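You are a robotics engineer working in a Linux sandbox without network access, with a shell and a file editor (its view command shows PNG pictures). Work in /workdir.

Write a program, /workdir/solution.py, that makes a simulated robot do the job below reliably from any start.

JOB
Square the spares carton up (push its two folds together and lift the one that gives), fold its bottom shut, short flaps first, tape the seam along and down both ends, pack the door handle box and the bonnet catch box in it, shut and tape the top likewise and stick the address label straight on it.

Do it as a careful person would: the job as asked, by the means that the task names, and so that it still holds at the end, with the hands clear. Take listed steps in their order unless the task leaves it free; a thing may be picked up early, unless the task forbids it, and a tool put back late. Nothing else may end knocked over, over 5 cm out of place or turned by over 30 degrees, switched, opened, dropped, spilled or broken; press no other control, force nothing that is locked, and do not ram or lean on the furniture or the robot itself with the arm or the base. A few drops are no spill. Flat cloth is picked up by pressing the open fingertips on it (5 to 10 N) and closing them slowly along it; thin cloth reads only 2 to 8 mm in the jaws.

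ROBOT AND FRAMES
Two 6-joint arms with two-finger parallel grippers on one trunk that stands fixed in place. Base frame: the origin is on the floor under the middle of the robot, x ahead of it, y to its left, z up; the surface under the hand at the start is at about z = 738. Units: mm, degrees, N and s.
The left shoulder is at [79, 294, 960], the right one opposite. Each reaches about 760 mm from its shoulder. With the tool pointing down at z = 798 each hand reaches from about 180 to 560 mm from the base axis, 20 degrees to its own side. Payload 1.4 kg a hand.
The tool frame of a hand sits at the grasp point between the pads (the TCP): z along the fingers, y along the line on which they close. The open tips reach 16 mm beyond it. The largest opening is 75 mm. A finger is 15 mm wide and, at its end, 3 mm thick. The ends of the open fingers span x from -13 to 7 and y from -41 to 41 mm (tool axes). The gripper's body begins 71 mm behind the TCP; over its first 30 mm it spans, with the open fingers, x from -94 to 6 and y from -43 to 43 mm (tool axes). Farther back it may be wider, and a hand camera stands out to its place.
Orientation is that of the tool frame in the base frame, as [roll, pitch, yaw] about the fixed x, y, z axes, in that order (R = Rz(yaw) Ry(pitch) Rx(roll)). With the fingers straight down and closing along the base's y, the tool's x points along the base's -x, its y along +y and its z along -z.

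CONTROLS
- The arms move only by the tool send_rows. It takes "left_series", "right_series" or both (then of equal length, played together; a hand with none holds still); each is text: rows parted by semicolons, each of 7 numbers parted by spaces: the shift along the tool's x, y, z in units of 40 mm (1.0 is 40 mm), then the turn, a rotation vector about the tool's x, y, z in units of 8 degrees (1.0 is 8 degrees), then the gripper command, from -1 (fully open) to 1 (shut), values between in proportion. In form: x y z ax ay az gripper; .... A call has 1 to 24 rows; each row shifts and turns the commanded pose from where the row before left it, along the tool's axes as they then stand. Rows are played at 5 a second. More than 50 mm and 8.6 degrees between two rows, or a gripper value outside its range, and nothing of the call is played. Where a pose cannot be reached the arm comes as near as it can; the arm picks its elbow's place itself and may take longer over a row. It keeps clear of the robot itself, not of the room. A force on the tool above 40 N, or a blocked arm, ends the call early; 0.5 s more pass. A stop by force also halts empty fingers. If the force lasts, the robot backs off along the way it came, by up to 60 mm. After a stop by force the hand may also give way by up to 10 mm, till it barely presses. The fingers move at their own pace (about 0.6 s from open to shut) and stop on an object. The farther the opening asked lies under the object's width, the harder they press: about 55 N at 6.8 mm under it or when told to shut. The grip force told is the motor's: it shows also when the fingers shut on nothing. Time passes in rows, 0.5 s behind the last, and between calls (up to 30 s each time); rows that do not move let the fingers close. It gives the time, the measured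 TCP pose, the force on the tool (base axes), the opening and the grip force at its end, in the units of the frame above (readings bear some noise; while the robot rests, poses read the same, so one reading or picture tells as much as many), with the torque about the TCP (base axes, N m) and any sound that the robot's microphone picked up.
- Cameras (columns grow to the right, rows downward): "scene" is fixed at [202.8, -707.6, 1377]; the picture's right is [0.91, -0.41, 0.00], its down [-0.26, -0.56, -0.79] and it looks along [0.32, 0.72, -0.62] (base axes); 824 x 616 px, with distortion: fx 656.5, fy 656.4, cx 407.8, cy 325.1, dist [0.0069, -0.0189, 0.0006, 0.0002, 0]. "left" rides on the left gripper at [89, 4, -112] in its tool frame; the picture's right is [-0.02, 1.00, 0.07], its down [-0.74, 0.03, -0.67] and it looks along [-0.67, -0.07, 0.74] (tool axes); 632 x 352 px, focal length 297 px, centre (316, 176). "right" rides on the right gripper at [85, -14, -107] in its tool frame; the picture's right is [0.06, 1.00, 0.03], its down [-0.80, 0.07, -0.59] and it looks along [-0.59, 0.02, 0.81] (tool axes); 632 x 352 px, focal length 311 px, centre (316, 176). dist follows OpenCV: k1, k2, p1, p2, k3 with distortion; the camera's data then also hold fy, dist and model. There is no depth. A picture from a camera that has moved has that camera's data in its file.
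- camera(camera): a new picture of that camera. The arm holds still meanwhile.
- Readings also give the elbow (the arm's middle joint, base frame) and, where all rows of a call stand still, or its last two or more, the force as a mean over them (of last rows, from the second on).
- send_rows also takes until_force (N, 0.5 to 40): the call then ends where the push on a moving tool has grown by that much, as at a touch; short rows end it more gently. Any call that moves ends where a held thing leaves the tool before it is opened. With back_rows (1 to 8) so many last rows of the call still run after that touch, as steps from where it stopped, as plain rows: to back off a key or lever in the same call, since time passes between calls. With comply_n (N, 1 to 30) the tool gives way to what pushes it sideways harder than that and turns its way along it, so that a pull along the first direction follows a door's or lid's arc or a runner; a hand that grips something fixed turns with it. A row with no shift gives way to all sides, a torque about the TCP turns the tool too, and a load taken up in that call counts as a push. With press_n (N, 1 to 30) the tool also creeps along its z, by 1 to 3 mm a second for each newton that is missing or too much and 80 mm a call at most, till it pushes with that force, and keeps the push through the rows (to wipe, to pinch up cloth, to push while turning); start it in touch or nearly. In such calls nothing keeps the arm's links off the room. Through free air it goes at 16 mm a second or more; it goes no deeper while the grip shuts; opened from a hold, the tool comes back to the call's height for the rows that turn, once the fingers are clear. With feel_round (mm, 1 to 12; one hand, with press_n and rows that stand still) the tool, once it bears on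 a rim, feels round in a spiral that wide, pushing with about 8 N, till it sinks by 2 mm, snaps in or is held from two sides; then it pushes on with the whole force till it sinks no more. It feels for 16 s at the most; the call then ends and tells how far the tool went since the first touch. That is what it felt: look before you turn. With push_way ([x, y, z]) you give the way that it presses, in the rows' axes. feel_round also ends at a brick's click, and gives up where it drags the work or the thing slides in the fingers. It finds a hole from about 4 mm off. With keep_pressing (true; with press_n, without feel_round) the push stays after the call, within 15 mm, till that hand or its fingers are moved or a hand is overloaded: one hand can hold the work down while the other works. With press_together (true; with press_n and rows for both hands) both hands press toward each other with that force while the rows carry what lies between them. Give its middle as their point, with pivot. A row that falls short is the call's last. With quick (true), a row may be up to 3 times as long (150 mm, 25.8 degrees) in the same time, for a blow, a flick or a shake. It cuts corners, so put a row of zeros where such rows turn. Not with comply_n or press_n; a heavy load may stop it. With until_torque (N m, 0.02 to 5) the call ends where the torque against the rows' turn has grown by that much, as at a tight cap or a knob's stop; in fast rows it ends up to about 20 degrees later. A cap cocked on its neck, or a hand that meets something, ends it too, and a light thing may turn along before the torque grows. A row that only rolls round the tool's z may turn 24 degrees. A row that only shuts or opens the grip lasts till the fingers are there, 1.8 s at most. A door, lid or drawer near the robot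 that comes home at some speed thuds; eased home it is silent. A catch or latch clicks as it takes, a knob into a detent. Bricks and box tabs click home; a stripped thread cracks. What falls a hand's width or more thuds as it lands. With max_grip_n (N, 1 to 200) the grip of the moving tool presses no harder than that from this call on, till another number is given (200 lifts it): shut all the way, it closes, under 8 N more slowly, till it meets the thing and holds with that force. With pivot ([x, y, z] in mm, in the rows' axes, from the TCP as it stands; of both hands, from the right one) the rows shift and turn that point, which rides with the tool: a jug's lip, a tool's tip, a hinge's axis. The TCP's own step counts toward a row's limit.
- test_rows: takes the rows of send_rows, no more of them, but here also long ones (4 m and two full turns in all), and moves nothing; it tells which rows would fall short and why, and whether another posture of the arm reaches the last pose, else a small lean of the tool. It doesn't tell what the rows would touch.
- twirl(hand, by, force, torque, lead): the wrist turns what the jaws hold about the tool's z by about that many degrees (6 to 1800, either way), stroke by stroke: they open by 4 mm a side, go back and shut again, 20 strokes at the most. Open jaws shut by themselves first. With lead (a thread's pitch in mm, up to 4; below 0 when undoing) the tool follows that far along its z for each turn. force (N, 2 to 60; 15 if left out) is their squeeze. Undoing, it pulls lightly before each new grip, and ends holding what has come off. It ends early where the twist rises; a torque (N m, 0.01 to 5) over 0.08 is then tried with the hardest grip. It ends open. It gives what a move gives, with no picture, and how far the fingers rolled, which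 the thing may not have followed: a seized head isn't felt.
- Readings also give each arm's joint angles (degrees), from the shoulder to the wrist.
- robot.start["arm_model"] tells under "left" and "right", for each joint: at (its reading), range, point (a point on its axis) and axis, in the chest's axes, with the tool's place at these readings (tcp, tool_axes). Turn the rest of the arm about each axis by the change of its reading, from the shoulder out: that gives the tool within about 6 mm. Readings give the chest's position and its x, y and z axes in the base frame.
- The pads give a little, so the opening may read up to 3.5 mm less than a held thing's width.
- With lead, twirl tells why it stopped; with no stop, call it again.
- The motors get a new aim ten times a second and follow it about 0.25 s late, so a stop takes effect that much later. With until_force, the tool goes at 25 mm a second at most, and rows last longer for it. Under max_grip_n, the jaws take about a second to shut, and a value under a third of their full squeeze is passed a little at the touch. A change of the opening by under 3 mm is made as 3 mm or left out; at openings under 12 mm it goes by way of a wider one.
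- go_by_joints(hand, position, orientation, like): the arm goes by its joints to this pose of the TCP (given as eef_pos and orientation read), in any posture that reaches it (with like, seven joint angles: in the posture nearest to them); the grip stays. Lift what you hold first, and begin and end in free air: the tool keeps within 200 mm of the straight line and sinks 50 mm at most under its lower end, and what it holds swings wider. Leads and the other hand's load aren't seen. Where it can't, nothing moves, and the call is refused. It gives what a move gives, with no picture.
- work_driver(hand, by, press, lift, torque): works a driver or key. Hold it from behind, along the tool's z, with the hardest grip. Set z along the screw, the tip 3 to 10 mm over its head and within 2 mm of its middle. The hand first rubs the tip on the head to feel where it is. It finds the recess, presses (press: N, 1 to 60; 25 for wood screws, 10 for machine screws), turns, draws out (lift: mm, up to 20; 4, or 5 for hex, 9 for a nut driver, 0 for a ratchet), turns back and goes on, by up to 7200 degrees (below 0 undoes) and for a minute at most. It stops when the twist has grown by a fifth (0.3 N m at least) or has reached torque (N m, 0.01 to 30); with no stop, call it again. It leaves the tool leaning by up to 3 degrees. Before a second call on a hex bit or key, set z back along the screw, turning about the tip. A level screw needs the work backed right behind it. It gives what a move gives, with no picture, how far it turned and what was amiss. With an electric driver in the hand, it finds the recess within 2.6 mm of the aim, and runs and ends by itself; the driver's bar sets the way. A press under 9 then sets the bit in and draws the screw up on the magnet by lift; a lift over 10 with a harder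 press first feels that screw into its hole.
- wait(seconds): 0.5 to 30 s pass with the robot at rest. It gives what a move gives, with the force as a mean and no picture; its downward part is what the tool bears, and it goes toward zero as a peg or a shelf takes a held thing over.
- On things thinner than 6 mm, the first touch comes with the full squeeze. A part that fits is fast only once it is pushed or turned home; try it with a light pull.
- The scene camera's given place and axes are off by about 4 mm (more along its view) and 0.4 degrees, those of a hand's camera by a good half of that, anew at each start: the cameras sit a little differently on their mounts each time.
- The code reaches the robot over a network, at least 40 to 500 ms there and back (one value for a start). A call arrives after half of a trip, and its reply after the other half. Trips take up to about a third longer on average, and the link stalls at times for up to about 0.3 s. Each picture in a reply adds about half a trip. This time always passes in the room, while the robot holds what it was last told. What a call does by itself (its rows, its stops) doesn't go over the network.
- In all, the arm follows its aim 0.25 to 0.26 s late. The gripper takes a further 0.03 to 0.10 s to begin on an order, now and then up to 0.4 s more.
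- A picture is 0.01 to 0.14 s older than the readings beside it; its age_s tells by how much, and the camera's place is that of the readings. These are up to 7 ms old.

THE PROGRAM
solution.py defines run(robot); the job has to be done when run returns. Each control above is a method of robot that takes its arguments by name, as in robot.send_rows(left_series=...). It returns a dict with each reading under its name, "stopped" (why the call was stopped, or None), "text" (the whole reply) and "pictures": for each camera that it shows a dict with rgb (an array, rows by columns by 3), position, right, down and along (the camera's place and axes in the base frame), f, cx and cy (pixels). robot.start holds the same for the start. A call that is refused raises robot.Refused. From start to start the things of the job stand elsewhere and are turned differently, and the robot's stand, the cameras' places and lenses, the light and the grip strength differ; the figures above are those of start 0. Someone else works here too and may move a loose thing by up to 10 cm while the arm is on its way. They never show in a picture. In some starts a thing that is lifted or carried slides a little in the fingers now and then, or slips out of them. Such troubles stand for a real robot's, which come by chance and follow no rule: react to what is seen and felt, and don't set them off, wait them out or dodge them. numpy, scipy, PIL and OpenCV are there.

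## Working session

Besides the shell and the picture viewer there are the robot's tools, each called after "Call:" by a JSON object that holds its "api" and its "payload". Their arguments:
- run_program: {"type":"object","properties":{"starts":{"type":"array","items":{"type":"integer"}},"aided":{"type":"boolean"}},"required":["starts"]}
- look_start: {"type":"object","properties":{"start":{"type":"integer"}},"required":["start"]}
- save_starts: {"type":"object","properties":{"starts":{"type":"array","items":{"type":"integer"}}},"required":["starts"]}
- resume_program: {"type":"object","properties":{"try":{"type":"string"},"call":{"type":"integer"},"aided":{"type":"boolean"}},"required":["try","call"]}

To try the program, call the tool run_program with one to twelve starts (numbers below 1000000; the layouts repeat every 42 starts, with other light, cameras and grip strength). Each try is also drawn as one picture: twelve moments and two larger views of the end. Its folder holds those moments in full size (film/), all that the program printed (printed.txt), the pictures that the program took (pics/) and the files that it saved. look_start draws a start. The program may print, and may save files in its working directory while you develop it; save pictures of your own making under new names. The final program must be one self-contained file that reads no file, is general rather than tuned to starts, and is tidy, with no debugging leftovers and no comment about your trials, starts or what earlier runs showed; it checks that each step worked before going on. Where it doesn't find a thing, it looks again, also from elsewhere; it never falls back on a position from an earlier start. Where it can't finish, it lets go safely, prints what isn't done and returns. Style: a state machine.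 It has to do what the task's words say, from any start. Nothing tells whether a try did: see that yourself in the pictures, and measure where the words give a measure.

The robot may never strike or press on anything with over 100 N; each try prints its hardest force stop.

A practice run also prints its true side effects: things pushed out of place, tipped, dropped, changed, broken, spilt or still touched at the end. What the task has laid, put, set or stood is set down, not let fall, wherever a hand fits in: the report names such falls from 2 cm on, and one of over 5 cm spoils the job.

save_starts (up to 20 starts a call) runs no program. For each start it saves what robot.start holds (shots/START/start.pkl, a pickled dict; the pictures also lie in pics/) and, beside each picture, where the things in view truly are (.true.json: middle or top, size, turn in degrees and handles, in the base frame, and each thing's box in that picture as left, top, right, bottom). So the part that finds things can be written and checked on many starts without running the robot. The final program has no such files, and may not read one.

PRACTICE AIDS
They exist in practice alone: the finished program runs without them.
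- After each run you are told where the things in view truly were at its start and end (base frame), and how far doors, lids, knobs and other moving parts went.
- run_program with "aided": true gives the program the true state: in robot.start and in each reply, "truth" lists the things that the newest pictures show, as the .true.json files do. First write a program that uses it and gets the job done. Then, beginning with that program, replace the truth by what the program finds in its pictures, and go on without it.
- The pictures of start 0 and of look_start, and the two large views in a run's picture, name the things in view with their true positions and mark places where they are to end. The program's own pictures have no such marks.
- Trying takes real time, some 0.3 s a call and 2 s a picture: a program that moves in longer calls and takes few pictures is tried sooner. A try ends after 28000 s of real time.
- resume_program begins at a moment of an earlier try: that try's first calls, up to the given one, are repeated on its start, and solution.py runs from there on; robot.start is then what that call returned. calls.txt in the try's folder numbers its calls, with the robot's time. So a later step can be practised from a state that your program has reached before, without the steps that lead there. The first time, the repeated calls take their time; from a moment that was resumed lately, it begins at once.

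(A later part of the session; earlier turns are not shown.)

Call:
{"api": "run_program", "payload": {"starts": [33,24,6,10,21,2,4,7,36,38], "aided": true}}

```text
start 33: the program ran to its end; ended at 2056 s after 977 calls; force stops 0; side effects: none; picture: runs/073_start33/film.png
truly, at the start (base frame, mm): spares carton middle [436.0, -344.0, 741.0], turned -112.0 degrees; door handle box middle [466.0, -35.0, 756.0], turned 105.0 degrees; spares carton inside top [394.0, -327.0, 817.0], turned -112.0 degrees; bonnet catch box middle [356.0, -81.0, 757.0], turned -127.0 degrees; address label middle [592.0, -21.0, 814.0], turned -120.0 degrees; spares carton front bottom flap middle [353.0, -311.0, 741.0], turned to 0.0 degrees (shut 90.0, open 0.0); spares carton back bottom flap middle [298.0, -450.0, 750.0], turned to 0.0 degrees (shut 90.0, open 0.0); spares carton left bottom flap middle [368.0, -284.0, 747.0], turned to 0.0 degrees (shut 90.0, open 0.0); spares carton back wall middle [380.0, -483.0, 750.0], turned to 178.0 degrees (shut 90.0, open 0.0); spares carton left wall middle [447.0, -316.0, 747.0], turned to 2.0 degrees (shut 90.0, open 0.0); spares carton left top flap middle [526.0, -347.0, 747.0], turned to 0.0 degrees (shut 90.0, open 0.0); spares carton front top flap middle [518.0, -377.0, 741.0], turned to 0.0 degrees (shut 90.0, open 0.0); spares carton back top flap middle [463.0, -516.0, 750.0], turned to 0.0 degrees (shut 90.0, open 0.0); leaflet middle [728.0, -367.0, 872.0], turned -104.0 degrees; blue tape gun middle [507.0, -679.0, 768.0], turned -11.0 degrees
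truly, at the end (base frame, mm): spares carton middle [506.0, -177.0, 791.0], turned -57.0 degrees; address label middle [472.0, -200.0, 844.0], turned -146.0 degrees; spares carton back top flap middle [412.0, -244.0, 842.0], turned to 90.2 degrees (shut 90.0, open 0.0); spares carton back wall middle [380.0, -265.0, 791.0], turned to 91.7 degrees (shut 90.0, open 0.0); spares carton left top flap middle [407.0, -163.0, 838.0], turned to 90.0 degrees (shut 90.0, open 0.0); spares carton right top flap middle [480.0, -279.0, 838.0], turned to 90.0 degrees (shut 90.0, open 0.0); spares carton front top flap middle [475.0, -198.0, 842.0], turned to 90.3 degrees (shut 90.0, open 0.0); spares carton left wall middle [385.0, -132.0, 791.0], turned to 88.3 degrees (shut 90.0, open 0.0); spares carton right wall middle [502.0, -310.0, 791.0], turned to 88.3 degrees (shut 90.0, open 0.0)
truly, parts that move: spares carton front bottom flap turns from 90 (shut) to 0 (open) degrees: 0 at the start, -14.1 to 90.3 on the way, 90 at the end; spares carton back bottom flap turns from 90 (shut) to 0 (open) degrees: 0 at the start, -17.1 to 90.3 on the way, 90 at the end; spares carton left bottom flap turns from 90 (shut) to 0 (open) degrees: 0 at the start, -13.1 to 149.6 on the way, 89.7 at the end; spares carton back wall turns from 90 (shut) to 0 (open) degrees: 178 at the start, 45 to 178 on the way, 91.7 at the end; spares carton left wall turns from 90 (shut) to 0 (open) degrees: 2 at the start, 2 to 135 on the way, 88.3 at the end; spares carton left top flap turns from 90 (shut) to 0 (open) degrees: 0 at the start, -15.3 to 149.4 on the way, 90 at the end; spares carton front top flap turns from 90 (shut) to 0 (open) degrees: 0 at the start, -1.6 to 90.3 on the way, 90.3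 at the end; spares carton back top flap turns from 90 (shut) to 0 (open) degrees: 0 at the start, -8.1 to 90.3 on the way, 90.2 at the end

start 24: the program ran to its end; ended at 1481 s after 718 calls; force stops 0; side effects: none; picture: runs/073_start24/film.png
truly, at the start (base frame, mm): door handle box middle [381.0, 267.0, 754.0], turned 107.0 degrees; spares carton inside top [418.0, -65.0, 815.0], turned -151.0 degrees; bonnet catch box middle [560.0, 260.0, 755.0], turned -30.0 degrees; address label middle [518.0, 147.0, 812.0], turned -94.0 degrees; spares carton back bottom flap middle [265.0, -98.0, 748.0], turned to 0.0 degrees (shut 90.0, open 0.0); spares carton back wall middle [308.0, -176.0, 748.0], turned to 178.0 degrees (shut 90.0, open 0.0); spares carton front bottom flap middle [397.0, -26.0, 739.0], turned to 0.0 degrees (shut 90.0, open 0.0); spares carton left bottom flap middle [425.0, -15.0, 745.0], turned to 0.0 degrees (shut 90.0, open 0.0); spares carton left wall middle [466.0, -90.0, 745.0], turned to 2.0 degrees (shut 90.0, open 0.0); spares carton back top flap middle [351.0, -254.0, 748.0], turned to 0.0 degrees (shut 90.0, open 0.0); spares carton right top flap middle [323.0, -265.0, 741.0], turned to -0.0 degrees (shut 90.0, open 0.0); spares carton front top flap middle [482.0, -182.0, 739.0], turned to 0.0 degrees (shut 90.0, open 0.0); spares carton left top flap middle [507.0, -164.0, 745.0], turned to 0.0 degrees (shut 90.0, open 0.0); label feeder middle [544.0, 145.0, 774.0], turned -94.0 degrees; blue tape gun middle [428.0, -488.0, 766.0], turned 39.0 degrees
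truly, at the end (base frame, mm): spares carton middle [511.0, -203.0, 789.0], turned -74.0 degrees; door handle box middle [476.0, -229.0, 762.0], turned -75.0 degrees; spares carton inside top [437.0, -224.0, 745.0], turned -74.0 degrees; bonnet catch box middle [560.0, 260.0, 755.0], turned -30.0 degrees; address label middle [518.0, 147.0, 812.0], turned -94.0 degrees; spares carton back top flap middle [365.0, -252.0, 878.0], turned to -0.2 degrees (shut 90.0, open 0.0); spares carton back wall middle [365.0, -252.0, 789.0], turned to 92.5 degrees (shut 90.0, open 0.0); spares carton right top flap middle [468.0, -330.0, 874.0], turned to -0.2 degrees (shut 90.0, open 0.0); spares carton left top flap middle [408.0, -125.0, 874.0], turned to -0.0 degrees (shut 90.0, open 0.0); spares carton front top flap middle [510.0, -203.0, 878.0], turned to 1.0 degrees (shut 90.0, open 0.0); spares carton right wall middle [467.0, -330.0, 789.0], turned to 87.5 degrees (shut 90.0, open 0.0); spares carton back bottom flap middle [402.0, -241.0, 739.0], turned to 90.2 degrees (shut 90.0, open 0.0); spares carton left wall middle [408.0, -125.0, 789.0], turned to 87.5 degrees (shut 90.0, open 0.0); spares carton right bottom flap middle [455.0, -294.0, 743.0], turned to 89.9 degrees (shut 90.0, open 0.0); spares carton left bottom flap middle [420.0, -161.0, 743.0], turned to 89.9 degrees (shut 90.0, open 0.0)
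truly, parts that move: spares carton back bottom flap turns from 90 (shut) to 0 (open) degrees: 0 at the start, -20.3 to 90.3 on the way, 90.2 at the end; spares carton back wall turns from 90 (shut) to 0 (open) degrees: 178 at the start, 45 to 178 on the way, 92.5 at the end; spares carton front bottom flap turns from 90 (shut) to 0 (open) degrees: 0 at the start, -16.1 to 90.3 on the way, 90.2 at the end; spares carton left bottom flap turns from 90 (shut) to 0 (open) degrees: 0 at the start, -13.4 to 149.6 on the way, 89.9 at the end; spares carton left wall turns from 90 (shut) to 0 (open) degrees: 2 at the start, 2 to 135 on the way, 87.5 at the end; spares carton back top flap turns from 90 (shut) to 0 (open) degrees: 0 at the start, -0.5 to 2.5 on the way, -0.2 at the end; spares carton right top flap turns from 90 (shut) to 0 (open) degrees: -0 at the start, -0.2 to -0 on the way, -0.2 at the end; spares carton front top flap turns from 90 (shut) to 0 (open) degrees: 0 at the start, -1.6 to 2.2 on the way, 1 at the end

start 6: the program ran to its end; ended at 1827 s after 906 calls; force stops 0; side effects: none; picture: runs/073_start6/film.png
truly, at the start (base frame, mm): door handle box middle [485.0, 40.0, 755.0], turned 103.0 degrees; spares carton inside top [461.0, -149.0, 815.0], turned -117.0 degrees; bonnet catch box middle [436.0, 181.0, 756.0], turned -165.0 degrees; address label middle [593.0, 119.0, 812.0], turned -71.0 degrees; spares carton back bottom flap middle [353.0, -262.0, 747.0], turned to 0.0 degrees (shut 90.0, open 0.0); spares carton front bottom flap middle [421.0, -128.0, 738.0], turned to 0.0 degrees (shut 90.0, open 0.0); spares carton left bottom flap middle [438.0, -103.0, 745.0], turned to 0.0 degrees (shut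 90.0, open 0.0); spares carton right bottom flap middle [342.0, -290.0, 741.0], turned to -0.0 degrees (shut 90.0, open 0.0); spares carton back wall middle [432.0, -302.0, 747.0], turned to 178.0 degrees (shut 90.0, open 0.0); spares carton left wall middle [514.0, -142.0, 745.0], turned to 2.0 degrees (shut 90.0, open 0.0); spares carton right wall middle [418.0, -329.0, 741.0], turned to 2.0 degrees (shut 90.0, open 0.0); spares carton back top flap middle [511.0, -343.0, 747.0], turned to 0.0 degrees (shut 90.0, open 0.0); spares carton front top flap middle [579.0, -210.0, 738.0], turned to 0.0 degrees (shut 90.0, open 0.0); spares carton left top flap middle [590.0, -181.0, 745.0], turned to 0.0 degrees (shut 90.0, open 0.0); spares carton right top flap middle [493.0, -368.0, 741.0], turned to -0.0 degrees (shut 90.0, open 0.0); label feeder middle [618.0, 127.0, 774.0], turned -71.0 degrees
truly, at the end (base frame, mm): spares carton middle [518.0, -68.0, 789.0], turned -59.0 degrees; address label middle [483.0, -94.0, 841.0], turned -152.0 degrees; spares carton back top flap middle [421.0, -131.0, 839.0], turned to 90.2 degrees (shut 90.0, open 0.0); spares carton back wall middle [388.0, -151.0, 789.0], turned to 91.6 degrees (shut 90.0, open 0.0); spares carton right top flap middle [488.0, -169.0, 836.0], turned to 90.0 degrees (shut 90.0, open 0.0); spares carton left top flap middle [418.0, -50.0, 836.0], turned to 90.0 degrees (shut 90.0, open 0.0); spares carton front top flap middle [485.0, -88.0, 839.0], turned to 90.3 degrees (shut 90.0, open 0.0); spares carton right wall middle [508.0, -201.0, 789.0], turned to 88.4 degrees (shut 90.0, open 0.0); spares carton left wall middle [398.0, -18.0, 789.0], turned to 88.4 degrees (shut 90.0, open 0.0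)
truly, parts that move: spares carton back bottom flap turns from 90 (shut) to 0 (open) degrees: 0 at the start, -16.8 to 90.3 on the way, 90 at the end; spares carton front bottom flap turns from 90 (shut) to 0 (open) degrees: 0 at the start, -13.3 to 90.3 on the way, 90 at the end; spares carton left bottom flap turns from 90 (shut) to 0 (open) degrees: 0 at the start, -11.1 to 149.7 on the way, 89.7 at the end; spares carton right bottom flap turns from 90 (shut) to 0 (open) degrees: -0 at the start, -3.6 to 144 on the way, 89.7 at the end; spares carton back wall turns from 90 (shut) to 0 (open) degrees: 178 at the start, 45 to 178 on the way, 91.6 at the end; spares carton left wall turns from 90 (shut) to 0 (open) degrees: 2 at the start, 2 to 135 on the way, 88.4 at the end; spares carton right wall turns from 90 (shut) to 0 (open) degrees: 2 at the start, 2 to 135 on the way, 88.4 at the end; spares carton back top flap turns from 90 (shut) to 0 (open) degrees: 0 at the start, -7.5 to 90.3 on the way, 90.2 at the end

start 10: the program ran to its end; ended at 1460 s after 705 calls; force stops 1, the hardest at 43 N; side effects: parcel handle is still touched; picture: runs/073_start10/film.png
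truly, at the start (base frame, mm): door handle box middle [561.0, 186.0, 766.0], turned 98.0 degrees; spares carton inside top [402.0, -194.0, 825.0], turned 111.0 degrees; bonnet catch box middle [414.0, 97.0, 767.0], turned -43.0 degrees; address label middle [650.0, -15.0, 822.0], turned -113.0 degrees; spares carton right bottom flap middle [377.0, -11.0, 751.0], turned to -0.0 degrees (shut 90.0, open 0.0); spares carton left top flap middle [292.0, -268.0, 755.0], turned to 0.0 degrees (shut 90.0, open 0.0); spares carton right wall middle [297.0, -41.0, 751.0], turned to 2.0 degrees (shut 90.0, open 0.0); spares carton back bottom flap middle [391.0, -38.0, 758.0], turned to 0.0 degrees (shut 90.0, open 0.0); spares carton left wall middle [371.0, -238.0, 755.0], turned to 2.0 degrees (shut 90.0, open 0.0); spares carton front top flap middle [278.0, -241.0, 749.0], turned to 0.0 degrees (shut 90.0, open 0.0); spares carton back wall middle [308.0, -70.0, 758.0], turned to 178.0 degrees (shut 90.0, open 0.0); spares carton left bottom flap middle [451.0, -208.0, 755.0], turned to 0.0 degrees (shut 90.0, open 0.0); spares carton front bottom flap middle [444.0, -179.0, 749.0], turned to 0.0 degrees (shut 90.0, open 0.0); spares carton back top flap middle [225.0, -101.0, 758.0], turned to 0.0 degrees (shut 90.0, open 0.0); leaflet middle [522.0, -457.0, 879.0], turned -153.0 degrees; blue tape gun middle [124.0, -514.0, 776.0], turned -16.0 degrees
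truly, at the end (base frame, mm): spares carton middle [419.0, -170.0, 799.0], turned -50.0 degrees; door handle box middle [583.0, 196.0, 766.0], turned 127.0 degrees; bonnet catch box middle [542.0, 129.0, 774.0], turned -52.0 degrees; address label middle [650.0, -15.0, 822.0], turned -113.0 degrees; spares carton back top flap middle [306.0, -273.0, 888.0], turned to 0.6 degrees (shut 90.0, open 0.0); label feeder middle [674.0, -25.0, 784.0], turned -113.0 degrees; spares carton left top flap middle [294.0, -141.0, 884.0], turned to 1.2 degrees (shut 90.0, open 0.0); spares carton back wall middle [306.0, -274.0, 799.0], turned to 92.5 degrees (shut 90.0, open 0.0); spares carton right top flap middle [431.0, -302.0, 884.0], turned to 1.4 degrees (shut 90.0, open 0.0); spares carton front top flap middle [418.0, -170.0, 888.0], turned to 1.0 degrees (shut 90.0, open 0.0); spares carton left wall middle [293.0, -140.0, 799.0], turned to 87.5 degrees (shut 90.0, open 0.0); spares carton right wall middle [431.0, -303.0, 799.0], turned to 87.5 degrees (shut 90.0, open 0.0); blue tape gun middle [138.0, -516.0, 776.0], turned -15.0 degrees; spares carton right bottom flap middle [405.0, -275.0, 752.0], turned to 89.9 degrees (shut 90.0, open 0.0); spares carton front bottom flap middle [390.0, -194.0, 749.0], turned to 90.2 degrees (shut 90.0, open 0.0); leaflet middle [522.0, -457.0, 879.0], turned -153.0 degrees
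truly, parts that move: spares carton right bottom flap turns from 90 (shut) to 0 (open) degrees: -0 at the start, -1.5 to 145 on the way, 89.9 at the end; spares carton left top flap turns from 90 (shut) to 0 (open) degrees: 0 at the start, 0 to 1.7 on the way, 1.2 at the end; spares carton right wall turns from 90 (shut) to 0 (open) degrees: 2 at the start, 2 to 92.3 on the way, 87.5 at the end; spares carton back bottom flap turns from 90 (shut) to 0 (open) degrees: 0 at the start, -14.8 to 90.3 on the way, 90.2 at the end; spares carton left wall turns from 90 (shut) to 0 (open) degrees: 2 at the start, 2 to 135 on the way, 87.5 at the end; spares carton front top flap turns from 90 (shut) to 0 (open) degrees: 0 at the start, -1.7 to 3.7 on the way, 1 at the end; spares carton back wall turns from 90 (shut) to 0 (open) degrees: 178 at the start, 45 to 178 on the way, 92.5 at the end; spares carton left bottom flap turns from 90 (shut) to 0 (open) degrees: 0 at the start, -13.4 to 150.1 on the way, 89.9 at the end

start 21: the program ran to its end; ended at 898 s after 469 calls; force stops 0; side effects: none; picture: runs/073_start21/film.png
truly, at the start (base frame, mm): spares carton middle [451.0, -211.0, 733.0], turned -114.0 degrees; door handle box middle [485.0, -17.0, 751.0], turned -180.0 degrees; spares carton inside top [410.0, -193.0, 810.0], turned -114.0 degrees; bonnet catch box middle [384.0, 107.0, 752.0], turned -93.0 degrees; address label middle [511.0, 122.0, 807.0], turned -108.0 degrees; spares carton front bottom flap middle [370.0, -174.0, 733.0], turned to 0.0 degrees (shut 90.0, open 0.0); spares carton left bottom flap middle [386.0, -149.0, 740.0], turned to 0.0 degrees (shut 90.0, open 0.0); spares carton back bottom flap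 middle [309.0, -311.0, 742.0], turned to 0.0 degrees (shut 90.0, open 0.0); spares carton left wall middle [464.0, -183.0, 740.0], turned to 2.0 degrees (shut 90.0, open 0.0); spares carton back wall middle [390.0, -348.0, 742.0], turned to 178.0 degrees (shut 90.0, open 0.0); spares carton right bottom flap middle [300.0, -340.0, 736.0], turned to -0.0 degrees (shut 90.0, open 0.0); spares carton right wall middle [377.0, -375.0, 736.0], turned to 2.0 degrees (shut 90.0, open 0.0); label feeder middle [536.0, 114.0, 769.0], turned -108.0 degrees; spares carton left top flap middle [541.0, -218.0, 740.0], turned to 0.0 degrees (shut 90.0, open 0.0); spares carton front top flap middle [532.0, -247.0, 733.0], turned to 0.0 degrees (shut 90.0, open 0.0); spares carton back top flap middle [471.0, -384.0, 742.0], turned to 0.0 degrees (shut 90.0, open 0.0)
truly, at the end (base frame, mm): spares carton middle [305.0, -74.0, 858.0], turned -85.0 degrees; door handle box middle [608.0, -27.0, 751.0], turned -179.0 degrees; spares carton inside top [381.0, -67.0, 903.0], turned -85.0 degrees; address label middle [511.0, 122.0, 807.0], turned -108.0 degrees; spares carton front bottom flap middle [305.0, -74.0, 947.0], turned to 0.0 degrees (shut 90.0, open 0.0); spares carton left bottom flap middle [370.0, 71.0, 921.0], turned to -64.4 degrees (shut 90.0, open 0.0); spares carton right bottom flap middle [390.0, -138.0, 906.0], turned to 88.1 degrees (shut 90.0, open 0.0); spares carton back bottom flap middle [461.0, -65.0, 947.0], turned to -3.8 degrees (shut 90.0, open 0.0); spares carton left wall middle [372.0, 37.0, 858.0], turned to 87.6 degrees (shut 90.0, open 0.0); spares carton right wall middle [392.0, -176.0, 858.0], turned to 87.6 degrees (shut 90.0, open 0.0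); spares carton back wall middle [458.0, -65.0, 858.0], turned to 92.4 degrees (shut 90.0, open 0.0); spares carton left top flap middle [372.0, 32.0, 773.0], turned to 7.5 degrees (shut 90.0, open 0.0); spares carton right top flap middle [392.0, -176.0, 773.0], turned to 0.0 degrees (shut 90.0, open 0.0); spares carton front top flap middle [304.0, -74.0, 769.0], turned to -0.7 degrees (shut 90.0, open 0.0); spares carton back top flap middle [457.0, -65.0, 769.0], turned to 1.4 degrees (shut 90.0, open 0.0); label feeder middle [536.0, 114.0, 769.0], turned -108.0 degrees
truly, parts that move: spares carton front bottom flap turns from 90 (shut) to 0 (open) degrees: 0 at the start, 0 to 0.4 on the way, 0 at the end; spares carton left bottom flap turns from 90 (shut) to 0 (open) degrees: 0 at the start, -109.4 to 68.5 on the way, -64.4 at the end; spares carton back bottom flap turns from 90 (shut) to 0 (open) degrees: 0 at the start, -15.8 to 0 on the way, -3.8 at the end; spares carton left wall turns from 90 (shut) to 0 (open) degrees: 2 at the start, 2 to 135 on the way, 87.6 at the end; spares carton back wall turns from 90 (shut) to 0 (open) degrees: 178 at the start, 45 to 178 on the way, 92.4 at the end; spares carton right bottom flap turns from 90 (shut) to 0 (open) degrees: -0 at the start, -11.9 to 145.2 on the way, 88.1 at the end; spares carton right wall turns from 90 (shut) to 0 (open) degrees: 2 at the start, 2 to 135 on the way, 87.6 at the end; spares carton left top flap turns from 90 (shut) to 0 (open) degrees: 0 at the start, -1.9 to 21.8 on the way, 7.5 at the end

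start 2: the program ran to its end; ended at 1134 s after 527 calls; force stops 0; side effects: parcel gun is still touched; picture: runs/073_start2/film.png
truly, at the start (base frame, mm): door handle box middle [420.0, 116.0, 763.0], turned -123.0 degrees; spares carton inside top [448.0, -109.0, 824.0], turned -116.0 degrees; bonnet catch box middle [358.0, 243.0, 764.0], turned -147.0 degrees; address label middle [522.0, 197.0, 820.0], turned -101.0 degrees; spares carton back bottom flap middle [342.0, -225.0, 756.0], turned to 0.0 degrees (shut 90.0, open 0.0); spares carton front bottom flap middle [408.0, -90.0, 747.0], turned to 0.0 degrees (shut 90.0, open 0.0); spares carton left bottom flap middle [425.0, -65.0, 753.0], turned to 0.0 degrees (shut 90.0, open 0.0); spares carton right bottom flap middle [333.0, -254.0, 750.0], turned to -0.0 degrees (shut 90.0, open 0.0); spares carton back wall middle [422.0, -264.0, 756.0], turned to 178.0 degrees (shut 90.0, open 0.0); spares carton left wall middle [501.0, -102.0, 753.0], turned to 2.0 degrees (shut 90.0, open 0.0); spares carton right wall middle [409.0, -291.0, 750.0], turned to 2.0 degrees (shut 90.0, open 0.0); spares carton back top flap middle [502.0, -303.0, 756.0], turned to 0.0 degrees (shut 90.0, open 0.0); spares carton left top flap middle [577.0, -139.0, 753.0], turned to 0.0 degrees (shut 90.0, open 0.0); spares carton front top flap middle [568.0, -168.0, 747.0], turned to 0.0 degrees (shut 90.0, open 0.0); label feeder middle [548.0, 192.0, 783.0], turned -101.0 degrees; spares carton right top flap middle [485.0, -328.0, 750.0], turned to -0.0 degrees (shut 90.0, open 0.0)
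truly, at the end (base frame, mm): spares carton middle [405.0, -201.0, 872.0], turned -35.0 degrees; door handle box middle [416.0, 120.0, 763.0], turned -128.0 degrees; spares carton inside top [449.0, -138.0, 916.0], turned -35.0 degrees; bonnet catch box middle [358.0, 243.0, 764.0], turned -147.0 degrees; address label middle [522.0, 197.0, 820.0], turned -101.0 degrees; blue tape gun middle [242.0, -18.0, 1033.0], turned -59.0 degrees; spares carton left wall middle [362.0, -77.0, 872.0], turned to 89.8 degrees (shut 90.0, open 0.0); spares carton left bottom flap middle [393.0, -99.0, 918.0], turned to 90.3 degrees (shut 90.0, open 0.0); spares carton left top flap middle [362.0, -77.0, 787.0], turned to 0.7 degrees (shut 90.0, open 0.0); spares carton back bottom flap middle [471.0, -107.0, 922.0], turned to 90.3 degrees (shut 90.0, open 0.0); spares carton front bottom flap middle [427.0, -170.0, 922.0], turned to 90.3 degrees (shut 90.0, open 0.0); spares carton back wall middle [493.0, -75.0, 872.0], turned to 90.2 degrees (shut 90.0, open 0.0); spares carton right bottom flap middle [506.0, -177.0, 918.0], turned to 90.0 degrees (shut 90.0, open 0.0); spares carton front top flap middle [406.0, -201.0, 783.0], turned to 1.2 degrees (shut 90.0, open 0.0); spares carton right wall middle [537.0, -199.0, 872.0], turned to 89.8 degrees (shut 90.0, open 0.0)
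truly, parts that move: spares carton back bottom flap turns from 90 (shut) to 0 (open) degrees: 0 at the start, -15.2 to 90.3 on the way, 90.3 at the end; spares carton front bottom flap turns from 90 (shut) to 0 (open) degrees: 0 at the start, -0.5 to 90.3 on the way, 90.3 at the end; spares carton left bottom flap turns from 90 (shut) to 0 (open) degrees: 0 at the start, -12.8 to 149.9 on the way, 90.3 at the end; spares carton right bottom flap turns from 90 (shut) to 0 (open) degrees: -0 at the start, -1.7 to 144.5 on the way, 90 at the end; spares carton back wall turns from 90 (shut) to 0 (open) degrees: 178 at the start, 45 to 178 on the way, 90.2 at the end; spares carton left wall turns from 90 (shut) to 0 (open) degrees: 2 at the start, 2 to 135 on the way, 89.8 at the end; spares carton right wall turns from 90 (shut) to 0 (open) degrees: 2 at the start, 2 to 135 on the way, 89.8 at the end; spares carton back top flap turns from 90 (shut) to 0 (open) degrees: 0 at the start, 0 to 2.4 on the way, 0.7 at the end

start 4: the program ran to its end; ended at 1165 s after 532 calls; force stops 0; side effects: none; picture: runs/073_start4/film.png
truly, at the start (base frame, mm): spares carton middle [392.0, -265.0, 735.0], turned -12.0 degrees; door handle box middle [471.0, -19.0, 752.0], turned -176.0 degrees; spares carton inside top [383.0, -308.0, 812.0], turned -12.0 degrees; bonnet catch box middle [599.0, 89.0, 753.0], turned -165.0 degrees; address label middle [611.0, -66.0, 809.0], turned -96.0 degrees; spares carton left bottom flap middle [344.0, -341.0, 742.0], turned to 0.0 degrees (shut 90.0, open 0.0); spares carton left wall middle [363.0, -258.0, 742.0], turned to 2.0 degrees (shut 90.0, open 0.0); spares carton front bottom flap middle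 [373.0, -351.0, 735.0], turned to 0.0 degrees (shut 90.0, open 0.0); spares carton left top flap middle [381.0, -175.0, 742.0], turned to 0.0 degrees (shut 90.0, open 0.0); spares carton front top flap middle [411.0, -178.0, 735.0], turned to 0.0 degrees (shut 90.0, open 0.0); spares carton back bottom flap middle [519.0, -384.0, 744.0], turned to 0.0 degrees (shut 90.0, open 0.0); spares carton back wall middle [539.0, -297.0, 744.0], turned to 178.0 degrees (shut 90.0, open 0.0); spares carton back top flap middle [558.0, -210.0, 744.0], turned to 0.0 degrees (shut 90.0, open 0.0); spares carton right bottom flap middle [550.0, -387.0, 738.0], turned to -0.0 degrees (shut 90.0, open 0.0); blue tape gun middle [438.0, -623.0, 762.0], turned 24.0 degrees; label feeder middle [637.0, -68.0, 771.0], turned -96.0 degrees
truly, at the end (base frame, mm): spares carton middle [362.0, -156.0, 860.0], turned -44.0 degrees; door handle box middle [468.0, 64.0, 752.0], turned 174.0 degrees; spares carton inside top [416.0, -101.0, 904.0], turned -44.0 degrees; bonnet catch box middle [599.0, 89.0, 753.0], turned -165.0 degrees; address label middle [611.0, -66.0, 809.0], turned -96.0 degrees; blue tape gun middle [440.0, -651.0, 762.0], turned 23.0 degrees; spares carton left wall middle [341.0, -29.0, 860.0], turned to 87.4 degrees (shut 90.0, open 0.0); spares carton left bottom flap middle [368.0, -56.0, 907.0], turned to 90.1 degrees (shut 90.0, open 0.0); longest grille slat middle [374.0, -1063.0, 753.0], turned -96.0 degrees; slat holder middle [374.0, -1063.0, 741.0], turned -96.0 degrees; spares carton left top flap middle [342.0, -29.0, 775.0], turned to 0.9 degrees (shut 90.0, open 0.0); spares carton back bottom flap middle [453.0, -72.0, 934.0], turned to 52.9 degrees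 (shut 90.0, open 0.0); spares carton front bottom flap middle [384.0, -134.0, 933.0], turned to 53.0 degrees (shut 90.0, open 0.0)
truly, parts that move: spares carton left bottom flap turns from 90 (shut) to 0 (open) degrees: 0 at the start, -13.7 to 149.5 on the way, 90.1 at the end; spares carton left wall turns from 90 (shut) to 0 (open) degrees: 2 at the start, 2 to 135 on the way, 87.4 at the end; spares carton front bottom flap turns from 90 (shut) to 0 (open) degrees: 0 at the start, -13.8 to 90.3 on the way, 53 at the end; spares carton left top flap turns from 90 (shut) to 0 (open) degrees: 0 at the start, 0 to 0.9 on the way, 0.9 at the end; spares carton front top flap turns from 90 (shut) to 0 (open) degrees: 0 at the start, -1 to 3.6 on the way, -0.2 at the end; spares carton back bottom flap turns from 90 (shut) to 0 (open) degrees: 0 at the start, -17.6 to 90.3 on the way, 52.9 at the end; spares carton back wall turns from 90 (shut) to 0 (open) degrees: 178 at the start, 45 to 178 on the way, 92.6 at the end; spares carton back top flap turns from 90 (shut) to 0 (open) degrees: 0 at the start, -3.3 to 11.9 on the way, 1.2 at the end

start 7: the program ran to its end; ended at 189 s after 142 calls; force stops 0; side effects: none; picture: runs/073_start7/film.png
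truly, at the start (base frame, mm): spares carton middle [390.0, -134.0, 739.0], turned -81.0 degrees; door handle box middle [377.0, 122.0, 754.0], turned -61.0 degrees; spares carton inside top [346.0, -141.0, 816.0], turned -81.0 degrees; bonnet catch box middle [521.0, 67.0, 755.0], turned -90.0 degrees; address label middle [630.0, 76.0, 813.0], turned -94.0 degrees; spares carton back bottom flap middle [325.0, -295.0, 748.0], turned to 0.0 degrees (shut 90.0, open 0.0); spares carton front bottom flap middle [302.0, -147.0, 739.0], turned to 0.0 degrees (shut 90.0, open 0.0); spares carton back wall middle [413.0, -282.0, 748.0], turned to 178.0 degrees (shut 90.0, open 0.0); spares carton left bottom flap middle [301.0, -117.0, 746.0], turned to 0.0 degrees (shut 90.0, open 0.0); spares carton right bottom flap middle [333.0, -325.0, 742.0], turned to -0.0 degrees (shut 90.0, open 0.0); spares carton left wall middle [385.0, -104.0, 746.0], turned to 2.0 degrees (shut 90.0, open 0.0); spares carton right wall middle [417.0, -312.0, 742.0], turned to 2.0 degrees (shut 90.0, open 0.0); spares carton back top flap middle [500.0, -268.0, 748.0], turned to 0.0 degrees (shut 90.0, open 0.0); spares carton front top flap middle [478.0, -120.0, 739.0], turned to 0.0 degrees (shut 90.0, open 0.0); spares carton left top flap middle [469.0, -91.0, 746.0], turned to 0.0 degrees (shut 90.0, open 0.0); spares carton right top flap middle [501.0, -299.0, 742.0], turned to -0.0 degrees (shut 90.0, open 0.0)
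truly, at the end (base frame, mm): spares carton middle [390.0, -134.0, 739.0], turned -81.0 degrees; door handle box middle [377.0, 122.0, 754.0], turned -61.0 degrees; spares carton inside top [346.0, -141.0, 816.0], turned -81.0 degrees; bonnet catch box middle [521.0, 67.0, 755.0], turned -90.0 degrees; address label middle [630.0, 76.0, 813.0], turned -94.0 degrees; spares carton left bottom flap middle [301.0, -117.0, 746.0], turned to 0.0 degrees (shut 90.0, open 0.0); spares carton front bottom flap middle [302.0, -147.0, 739.0], turned to 0.0 degrees (shut 90.0, open 0.0); spares carton back bottom flap middle [325.0, -295.0, 748.0], turned to 0.0 degrees (shut 90.0, open 0.0); spares carton right bottom flap middle [333.0, -325.0, 742.0], turned to -0.0 degrees (shut 90.0, open 0.0); spares carton left wall middle [385.0, -104.0, 746.0], turned to 2.0 degrees (shut 90.0, open 0.0); spares carton back wall middle [413.0, -282.0, 748.0], turned to 178.0 degrees (shut 90.0, open 0.0); spares carton right wall middle [417.0, -312.0, 742.0], turned to 2.0 degrees (shut 90.0, open 0.0); spares carton left top flap middle [469.0, -91.0, 746.0], turned to 0.0 degrees (shut 90.0, open 0.0); spares carton front top flap middle [478.0, -120.0, 739.0], turned to 0.0 degrees (shut 90.0, open 0.0); spares carton back top flap middle [500.0, -268.0, 748.0], turned to 0.0 degrees (shut 90.0, open 0.0); spares carton right top flap middle [501.0, -299.0, 742.0], turned to -0.0 degrees (shut 90.0, open 0.0)
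truly, parts that move: spares carton back bottom flap turns from 90 (shut) to 0 (open) degrees: 0 at the start, 0 to 0 on the way, 0 at the end; spares carton front bottom flap turns from 90 (shut) to 0 (open) degrees: 0 at the start, 0 to 0 on the way, 0 at the end; spares carton back wall turns from 90 (shut) to 0 (open) degrees: 178 at the start, 178 to 178 on the way, 178 at the end; spares carton left bottom flap turns from 90 (shut) to 0 (open) degrees: 0 at the start, 0 to 0 on the way, 0 at the end; spares carton right bottom flap turns from 90 (shut) to 0 (open) degrees: -0 at the start, -0 to -0 on the way, -0 at the end; spares carton left wall turns from 90 (shut) to 0 (open) degrees: 2 at the start, 2 to 2 on the way, 2 at the end; spares carton right wall turns from 90 (shut) to 0 (open) degrees: 2 at the start, 2 to 2 on the way, 2 at the end; spares carton back top flap turns from 90 (shut) to 0 (open) degrees: 0 at the start, 0 to 0 on the way, 0 at the end

start 36: the program ran to its end; ended at 2463 s after 1030 calls; force stops 0; side effects: none; picture: runs/073_start36/film.png
truly, at the start (base frame, mm): door handle box middle [485.0, 3.0, 752.0], turned 151.0 degrees; spares carton inside top [426.0, -181.0, 814.0], turned -83.0 degrees; bonnet catch box middle [525.0, 115.0, 753.0], turned 4.0 degrees; address label middle [671.0, -60.0, 810.0], turned -69.0 degrees; spares carton front bottom flap middle [382.0, -186.0, 737.0], turned to 0.0 degrees (shut 90.0, open 0.0); spares carton back bottom flap middle [400.0, -335.0, 746.0], turned to 0.0 degrees (shut 90.0, open 0.0); spares carton left bottom flap middle [382.0, -156.0, 743.0], turned to 0.0 degrees (shut 90.0, open 0.0); spares carton right bottom flap middle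 [408.0, -364.0, 740.0], turned to -0.0 degrees (shut 90.0, open 0.0); spares carton back wall middle [489.0, -324.0, 746.0], turned to 178.0 degrees (shut 90.0, open 0.0); spares carton left wall middle [466.0, -145.0, 743.0], turned to 2.0 degrees (shut 90.0, open 0.0); spares carton right wall middle [492.0, -354.0, 740.0], turned to 2.0 degrees (shut 90.0, open 0.0); spares carton front top flap middle [558.0, -164.0, 737.0], turned to 0.0 degrees (shut 90.0, open 0.0); spares carton left top flap middle [551.0, -135.0, 743.0], turned to 0.0 degrees (shut 90.0, open 0.0); spares carton back top flap middle [577.0, -313.0, 746.0], turned to 0.0 degrees (shut 90.0, open 0.0); spares carton right top flap middle [577.0, -344.0, 740.0], turned to -0.0 degrees (shut 90.0, open 0.0); label feeder middle [695.0, -51.0, 773.0], turned -69.0 degrees
truly, at the end (base frame, mm): spares carton middle [433.0, -159.0, 788.0], turned -39.0 degrees; address label middle [402.0, -195.0, 841.0], turned -132.0 degrees; blue tape gun middle [473.0, -667.0, 764.0], turned -48.0 degrees; spares carton right wall middle [471.0, -288.0, 788.0], turned to 87.5 degrees (shut 90.0, open 0.0); spares carton back wall middle [342.0, -283.0, 788.0], turned to 92.5 degrees (shut 90.0, open 0.0); medium grille slat middle [413.0, -1023.0, 755.0], turned -96.0 degrees; spares carton right top flap middle [440.0, -265.0, 834.0], turned to 90.0 degrees (shut 90.0, open 0.0); spares carton back top flap middle [366.0, -253.0, 838.0], turned to 90.2 degrees (shut 90.0, open 0.0); shortest grille slat middle [409.0, -1056.0, 755.0], turned -96.0 degrees; longest grille slat middle [406.0, -1089.0, 755.0], turned -96.0 degrees; slat holder middle [406.0, -1089.0, 744.0], turned -96.0 degrees
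truly, parts that move: spares carton front bottom flap turns from 90 (shut) to 0 (open) degrees: 0 at the start, -14.5 to 90.3 on the way, 90 at the end; spares carton back bottom flap turns from 90 (shut) to 0 (open) degrees: 0 at the start, -20.1 to 90.3 on the way, 90 at the end; spares carton left bottom flap turns from 90 (shut) to 0 (open) degrees: 0 at the start, -13.4 to 148.3 on the way, 89.7 at the end; spares carton right bottom flap turns from 90 (shut) to 0 (open) degrees: -0 at the start, -2.1 to 145.1 on the way, 89.7 at the end; spares carton back wall turns from 90 (shut) to 0 (open) degrees: 178 at the start, 45 to 178 on the way, 92.5 at the end; spares carton left wall turns from 90 (shut) to 0 (open) degrees: 2 at the start, 2 to 135 on the way, 87.5 at the end; spares carton right wall turns from 90 (shut) to 0 (open) degrees: 2 at the start, 2 to 135 on the way, 87.5 at the end; spares carton front top flap turns from 90 (shut) to 0 (open) degrees: 0 at the start, -18.9 to 90.3 on the way, 90.3 at the end

start 38: the program ran to its end; ended at 1972 s after 938 calls; force stops 0; side effects: none; picture: runs/073_start38/film.png
truly, at the start (base frame, mm): spares carton middle [351.0, -170.0, 732.0], turned -3.0 degrees; door handle box middle [375.0, 302.0, 748.0], turned -5.0 degrees; spares carton inside top [348.0, -215.0, 809.0], turned -3.0 degrees; bonnet catch box middle [298.0, 134.0, 749.0], turned -161.0 degrees; address label middle [508.0, 198.0, 806.0], turned -99.0 degrees; spares carton left wall middle [321.0, -168.0, 739.0], turned to 2.0 degrees (shut 90.0, open 0.0); spares carton left top flap middle [326.0, -83.0, 739.0], turned to 0.0 degrees (shut 90.0, open 0.0); spares carton front top flap middle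 [356.0, -81.0, 732.0], turned to 0.0 degrees (shut 90.0, open 0.0); spares carton left bottom flap middle [316.0, -253.0, 739.0], turned to 0.0 degrees (shut 90.0, open 0.0); spares carton front bottom flap middle [346.0, -259.0, 732.0], turned to 0.0 degrees (shut 90.0, open 0.0); label feeder middle [534.0, 194.0, 768.0], turned -99.0 degrees; spares carton back top flap middle [506.0, -90.0, 742.0], turned to 0.0 degrees (shut 90.0, open 0.0); spares carton back wall middle [501.0, -179.0, 742.0], turned to 178.0 degrees (shut 90.0, open 0.0); spares carton back bottom flap middle [495.0, -268.0, 742.0], turned to 0.0 degrees (shut 90.0, open 0.0)
truly, at the end (base frame, mm): spares carton middle [474.0, -41.0, 783.0], turned -45.0 degrees; door handle box middle [457.0, -75.0, 755.0], turned 135.0 degrees; bonnet catch box middle [416.0, -119.0, 755.0], turned 136.0 degrees; address label middle [508.0, 198.0, 806.0], turned -99.0 degrees; blue tape gun middle [398.0, -550.0, 760.0], turned 20.0 degrees; medium grille slat middle [390.0, -873.0, 750.0], turned -93.0 degrees; shortest grille slat middle [388.0, -906.0, 750.0], turned -93.0 degrees; longest grille slat middle [387.0, -939.0, 750.0], turned -93.0 degrees; slat holder middle [387.0, -939.0, 739.0], turned -93.0 degrees; short grille slat middle [385.0, -972.0, 750.0], turned -93.0 degrees; long grille slat middle [383.0, -1004.0, 750.0], turned -93.0 degrees; spares carton left top flap middle [374.0, -48.0, 830.0], turned to 90.0 degrees (shut 90.0, open 0.0); spares carton left wall middle [346.0, -22.0, 783.0], turned to 88.3 degrees (shut 90.0, open 0.0); spares carton back wall middle [369.0, -153.0, 783.0], turned to 91.7 degrees (shut 90.0, open 0.0); spares carton right wall middle [497.0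, -173.0, 783.0], turned to 88.3 degrees (shut 90.0, open 0.0)
truly, parts that move: spares carton left wall turns from 90 (shut) to 0 (open) degrees: 2 at the start, 2 to 135 on the way, 88.3 at the end; spares carton left top flap turns from 90 (shut) to 0 (open) degrees: 0 at the start, -15.2 to 149.7 on the way, 90 at the end; spares carton front top flap turns from 90 (shut) to 0 (open) degrees: 0 at the start, -1.3 to 90.3 on the way, 90.3 at the end; spares carton left bottom flap turns from 90 (shut) to 0 (open) degrees: 0 at the start, -11.1 to 149.5 on the way, 89.7 at the end; spares carton front bottom flap turns from 90 (shut) to 0 (open) degrees: 0 at the start, -16 to 90.3 on the way, 90 at the end; spares carton back top flap turns from 90 (shut) to 0 (open) degrees: 0 at the start, -9.3 to 90.3 on the way, 90.3 at the end; spares carton back wall turns from 90 (shut) to 0 (open) degrees: 178 at the start, 45 to 178 on the way, 91.7 at the end; spares carton back bottom flap turns from 90 (shut) to 0 (open) degrees: 0 at the start, -19.7 to 90.3 on the way, 90 at the end
```

```bash
cd /workdir; cp -r src /tmp/src_073; N=14 python3 s.py 073 | cut -c1-200; grep -h peak runs/073*/out.txt | tr '\n' ' '
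```

```text
== 073_start10 25:recover t1460 snaps 1128
  [6:square t434] square: the fold did not give
  [13:take_gun t912] see tape g #100 (123 -533 19) err [ 2 -5 1] 34.4 0.72
  [13:take_gun t912] see tape g #101 (118 -518 -17) err [-3 10 1] -1.3 0.58
  [13:take_gun t912] take_gun: the tape gun is no longer where it was
  [15:take_gun t994] see tape g #105 (119 -518 -16) err [-2 11 1] -0.5 0.70
  [15:take_gun t994] see tape g #106 (120 -518 -16) err [-1 10 1] -0.9 0.43
  [15:take_gun t994] see tape g #106 (120 -518 -16) err [-1 10 1] -0.7 0.52
  [16:tape t1030] sight #109 slid 15 swung 0.4 support 1042
  tape #113 [14. 13. 17. 19. 24.] top min 66 nan 0 [27. 19. 25. 29. 30.]
  [21:arrange t1280] arrange: the door handle box is not in the jaws as it should be
  [24:arrange t1415] arrange: stopped in row 1 (left hand): the force on the tool passed its limit at 43 N (the readings are from after the stop); the commanded pose is no
  Not done: pack the door handle box; pack the bonnet catch box; fold the top; tape the top; stick the label on straight; put the tape gun back
  [25:recover t1460] peak MB 680
== 073_start2 17:recover t1134 snaps 875
  [10:tape t788] ! 861.3 left hand out of reach, approached as far as the arm can: row 9 (row 9: joint 4 at its end (1 is at the shoulder); short by 5.0 mm and 0.0 deg
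  [10:tape t788] tape: a pose was out of reach
  tape #92 [3. 3. 1. 5. 4.] top min 4 nan 0 [24. 25. 22. 20. 17.]
  [12:check_tape t908] check_tape: the tape does not cover the seam
  [15:tape t994] tape: the right hand has strayed from its way
  [16:recover t1095] recover: the right hand finds no free way
  Not done: tape the bottom; pack the door handle box; pack the bonnet catch box; fold the top; tape the top; stick the label on straight; put the tape 
  [17:recover t1134] peak MB 728
== 073_start21 13:recover t898 snaps
  [6:fold_short t392] fold_short: stopped in row 2 (right hand): the held thing left the tool; the commanded pose is now the measured one
  [7:recover t443] see carton #67 (353 -43 -82) err [0 0 1] -1.2 skew 74/73 rblf 0/-1 -6/-3 -18/-54 3/0 0.85
  [8:fold_short t470] see carton #70 (357 -42 -82) err [-1 -1 1] -0.8 skew 76/76 rblf 0/-1 -6/-3 -9/-54 3/0 0.87
  [8:fold_short t470] see carton #73 (394 -42 -91) err [2 1 1] -1.0 skew 88/88 rblf -3/-1 -3/-3 -9/-54 0/0 0.83
  [8:fold_short t470] see carton #76 (407 -78 -94) err [1 0 1] -0.6 skew 94/94 rblf -3/-1 -3/-3 -18/-39 0/0 0.88
  [8:fold_short t470] see carton #79 (383 -72 -83) err [2 2 1] -0.8 skew 93/93 rblf -3/-1 -3/-3 -18/-36 0/0 0.91
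  [8:fold_short t470] see carton #82 (383 -81 -82) err [2 0 1] -0.5 skew 88/88 rblf 84/88 -3/-4 -18/-64 0/0 0.89
  [8:fold_short t470] fold_short: the short flaps do not stay down
  [9:recover t686] see carton #85 (383 -82 -82) err [2 0 1] -0.6 skew 88/88 rblf 90/88 -3/-4 -18/-64 0/0 0.89
  [10:fold_short t708] see carton #88 (381 -77 -84) err [2 1 1] -1.1 skew 88/88 rblf 84/88 -3/-4 -18/-64 0/0 0.93
  [10:fold_short t708] fold_short: the short flaps do not stay down
  [11:recover t791] see carton #91 (380 -78 -83) err [2 0 1] -0.5 skew 88/88 rblf 87/88 -3/-4 -18/-64 0/0 0.90
  [12:fold_short t817] see carton #94 (374 -74 -86) err [2 0 1] -1.1 skew 88/88 rblf 84/88 -3/-4 -18/-64 0/0 0.89
  [12:fold_short t817] fold_short: the short flaps do not stay down
== 073_start24 34:give_up t1466 snaps 961
  [5:square t420] see carton #69 (357 -60 -81) err [-3 -6 0] -0.6 skew 94/92 rblf -3/0 -3/0 3/0 -15/0 0.97
  tape #97 [20. 11. 12. 12. 15.] top min 39 nan 0 [30. 26. 23. 22. 23.]
  [17:check_pack t1261] see door h #115 (476 -231 -70) err [-3 -2 11] 5.1 0.51
  [29:arrange t1350] see bonnet #128 (553 263 -35) err [-13 4 0] -4.1 0.29
  [29:arrange t1350] arrange: the bonnet catch box is no longer where it was
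  [32:arrange t1411] see bonnet #134 (553 265 -33) err [-14 5 0] -2.6 0.29
  [32:arrange t1411] arrange: the bonnet catch box is no longer where it was
  Not done: pack the bonnet catch box; fold the top; tape the top; stick the label on straight; put the tape gun back
  [34:give_up t1466] peak MB 692
== 073_start33 29:clear t2046 snaps 947 1816
  tape #92 [47. 35. 41. 42. 37.] top min 49 nan 0 [38. 37. 33. 31. 28.]
  [13:pack t1092] see door h #99 (503 76 87) err [7 0 0] 6.0 0.45
  [14:arrange t1096] see door h #103 (501 76 85) err [5 0 0] 4.2 0.48
  [16:check_pack t1212] see door h #109 (446 -236 171) err [ 4 -20 -7] 40.3 0.28
  [20:fold_long t1410] see carton #126 (370 -133 -56) err [1 1 3] -0.2 skew 92/92 rblf 81/84 0/-1 75/90 0/0 0.76
  [20:fold_long t1410] see carton #129 (370 -152 -41) err [1 2 3] -1.0 skew 92/92 rblf 81/84 0/-1 75/90 0/0 0.78
  [23:check_tape t1857] see carton #146 (414 -117 -45) err [-1 1 3] -1.3 skew 93/92 rblf 42/90 84/90 93/90 87/90 0.89
  tape #147 [24. 23. 25. 28. 31.] top min 40 nan 0 [24. 24. 21. 20. 20.]
  label #155 at [-2. 34.] yaw 0.7 like 0.90
  The carton is packed, taped and labelled.
  [29:clear t2046] peak MB 709
== 073_start36 36:recover t2463 snaps 1066 2182
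  [4:square t373] see carton #61 (406 -166 -73) err [0 3 0] -1.2 skew 93/92 rblf -3/-0 -3/-0 3/1 66/0 0.98
  [5:stand_up t452] see carton #64 (378 -90 -83) err [8 2 0] -0.5 skew 93/88 rblf -3/-0 -3/-5 3/1 66/0 0.33 NOT FOUND
  [5:stand_up t452] see carton #67 (378 -90 -83) err [8 2 0] -0.5 skew 93/88 rblf -3/-0 -3/-5 3/1 66/0 0.32 NOT FOUND
  [5:stand_up t452] see carton #70 (378 -90 -83) err [8 2 0] -0.5 skew 93/88 rblf -3/-0 -3/-5 3/1 66/0 0.45 NOT FOUND
  [8:take_gun t839] see tape g #90 (469 -695 -49) err [ 9 -10 0] 1.7 0.60
  [10:tape t960] ! 1103.8 right hand out of reach, approached as far as the arm can: row 1 (row 1: the arm can't take that pose from this posture; short by 0.0 mm and 
  [10:tape t960] tape: a pose was out of reach
  tape #103 [26. 26. 29. 30. 34.] top min 35 nan 0 [27. 21. 19. 19. 22.]
  [14:check_turn t1241] see carton #109 (480 -72 -66) err [0 3 0] -1.6 skew 93/87 rblf -6/90 0/90 3/90 75/90 0.97
  [17:check_pack t1363] see door h #117 (426 -166 101) err [ 18 -76 -8] 5.0 0.24
  [20:pack t1480] ! 1521.4 the right forearm leant on something, up to 5 N
  [20:pack t1480] ! 1522.8 the right forearm leant on something, up to 5 N
  [20:pack t1480] ! 1528.1 the right forearm leant on something, up to 5 N
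  [24:take_gun t1870] see tape g #148 (457 -697 16) err [2 8 0] 0.8 0.18 NOT FOUND
== 073_start38 30:recover t1972 snaps 883 1937
  [9:take_gun t660] ! 729.8 right hand out of reach, approached as far as the arm can: row 1 (row 1: the arm can't take that pose from this posture; short by 0.0 mm and 4
  [9:take_gun t660] take_gun: a pose was out of reach
  tape #98 [14. 16. 14. 12. 14.] top min 28 nan 0 [52. 53. 51. 49. 51.]
  [20:pack t1174] ! 1210.7 the right forearm leant on something, up to 6 N
  [22:fold_short t1236] see carton #126 (379 -69 -83) err [-1 1 3] -0.5 skew 93/92 rblf 66/83 0/-1 93/90 0/0 0.62
  [23:fold_long t1356] fold_long: a flap does not give
  [25:fold_long t1520] fold_long: the long flaps do not stay down
  [29:tape t1841] sight #158 slid 11 swung 0.7 support 461
  [29:tape t1841] ! 1971.2 right hand out of reach, approached as far as the arm can: row 1 (row 1: the arm can't take that pose from this posture; short by 0.0 mm and 
  [29:tape t1841] tape: a pose was out of reach
  Not done: tape the top; stick the label on straight; put the tape gun back
  [30:recover t1972] peak MB 755
== 073_start4 17:recover t1165 snaps
  [2:lay_out t256] see tape g #49 (453 -611 27) err [ 4 10 0] 1.0 0.71
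  [10:take_gun t924] see tape g #98 (453 -641 26) err [1 7 0] 1.0 0.05 NOT FOUND
  [10:take_gun t924] take_gun: the tape gun is no longer where it was
  [12:take_gun t1018] see tape g #103 (454 -641 26) err [2 8 0] 1.1 0.10 NOT FOUND
  [12:take_gun t1018] take_gun: the tape gun is no longer where it was
  [14:take_gun t1077] see tape g #108 (454 -641 26) err [2 7 0] 1.3 0.08 NOT FOUND
  [14:take_gun t1077] take_gun: the tape gun is no longer where it was
  [16:take_gun t1137] see tape g #113 (453 -641 26) err [1 7 0] 1.1 0.08 NOT FOUND
  [16:take_gun t1137] take_gun: the tape gun is no longer where it was
  Not done: tape the bottom; pack the door handle box; pack the bonnet catch box; fold the top; tape the top; stick the label on straight; put the tape 
  [17:recover t1165] peak MB 705
== 073_start6 32:clear t1819 snaps 809 1592
  tape #87 [20. 17. 19. 18. 23.] top min 42 nan 0 [36. 28. 27. 27. 28.]
  [25:tape t1501] sight #134 slid 12 swung 1.9 support 403
  tape #138 [19. 21. 21. 26. 29.] top min 55 nan 0 [29. 29. 27. 27. 25.]
  label #146 at [ 3. 33.] yaw -2.1 like 0.91
  The carton is packed, taped and labelled.
  [32:clear t1819] peak MB 728
== 073_start7 1:survey t8 snaps
  [1:survey t8] CRASH KeyError('blue tape gun') _st:2665 step:2561 g:2640 _gauge:2646 _truth_of:2633
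  [1:survey t8] peak MB 368
peak MB 680 peak MB 728 peak MB 657 peak MB 692 peak MB 709 peak MB 751 peak MB 755 peak MB 705 peak MB 728 peak MB 368 
```

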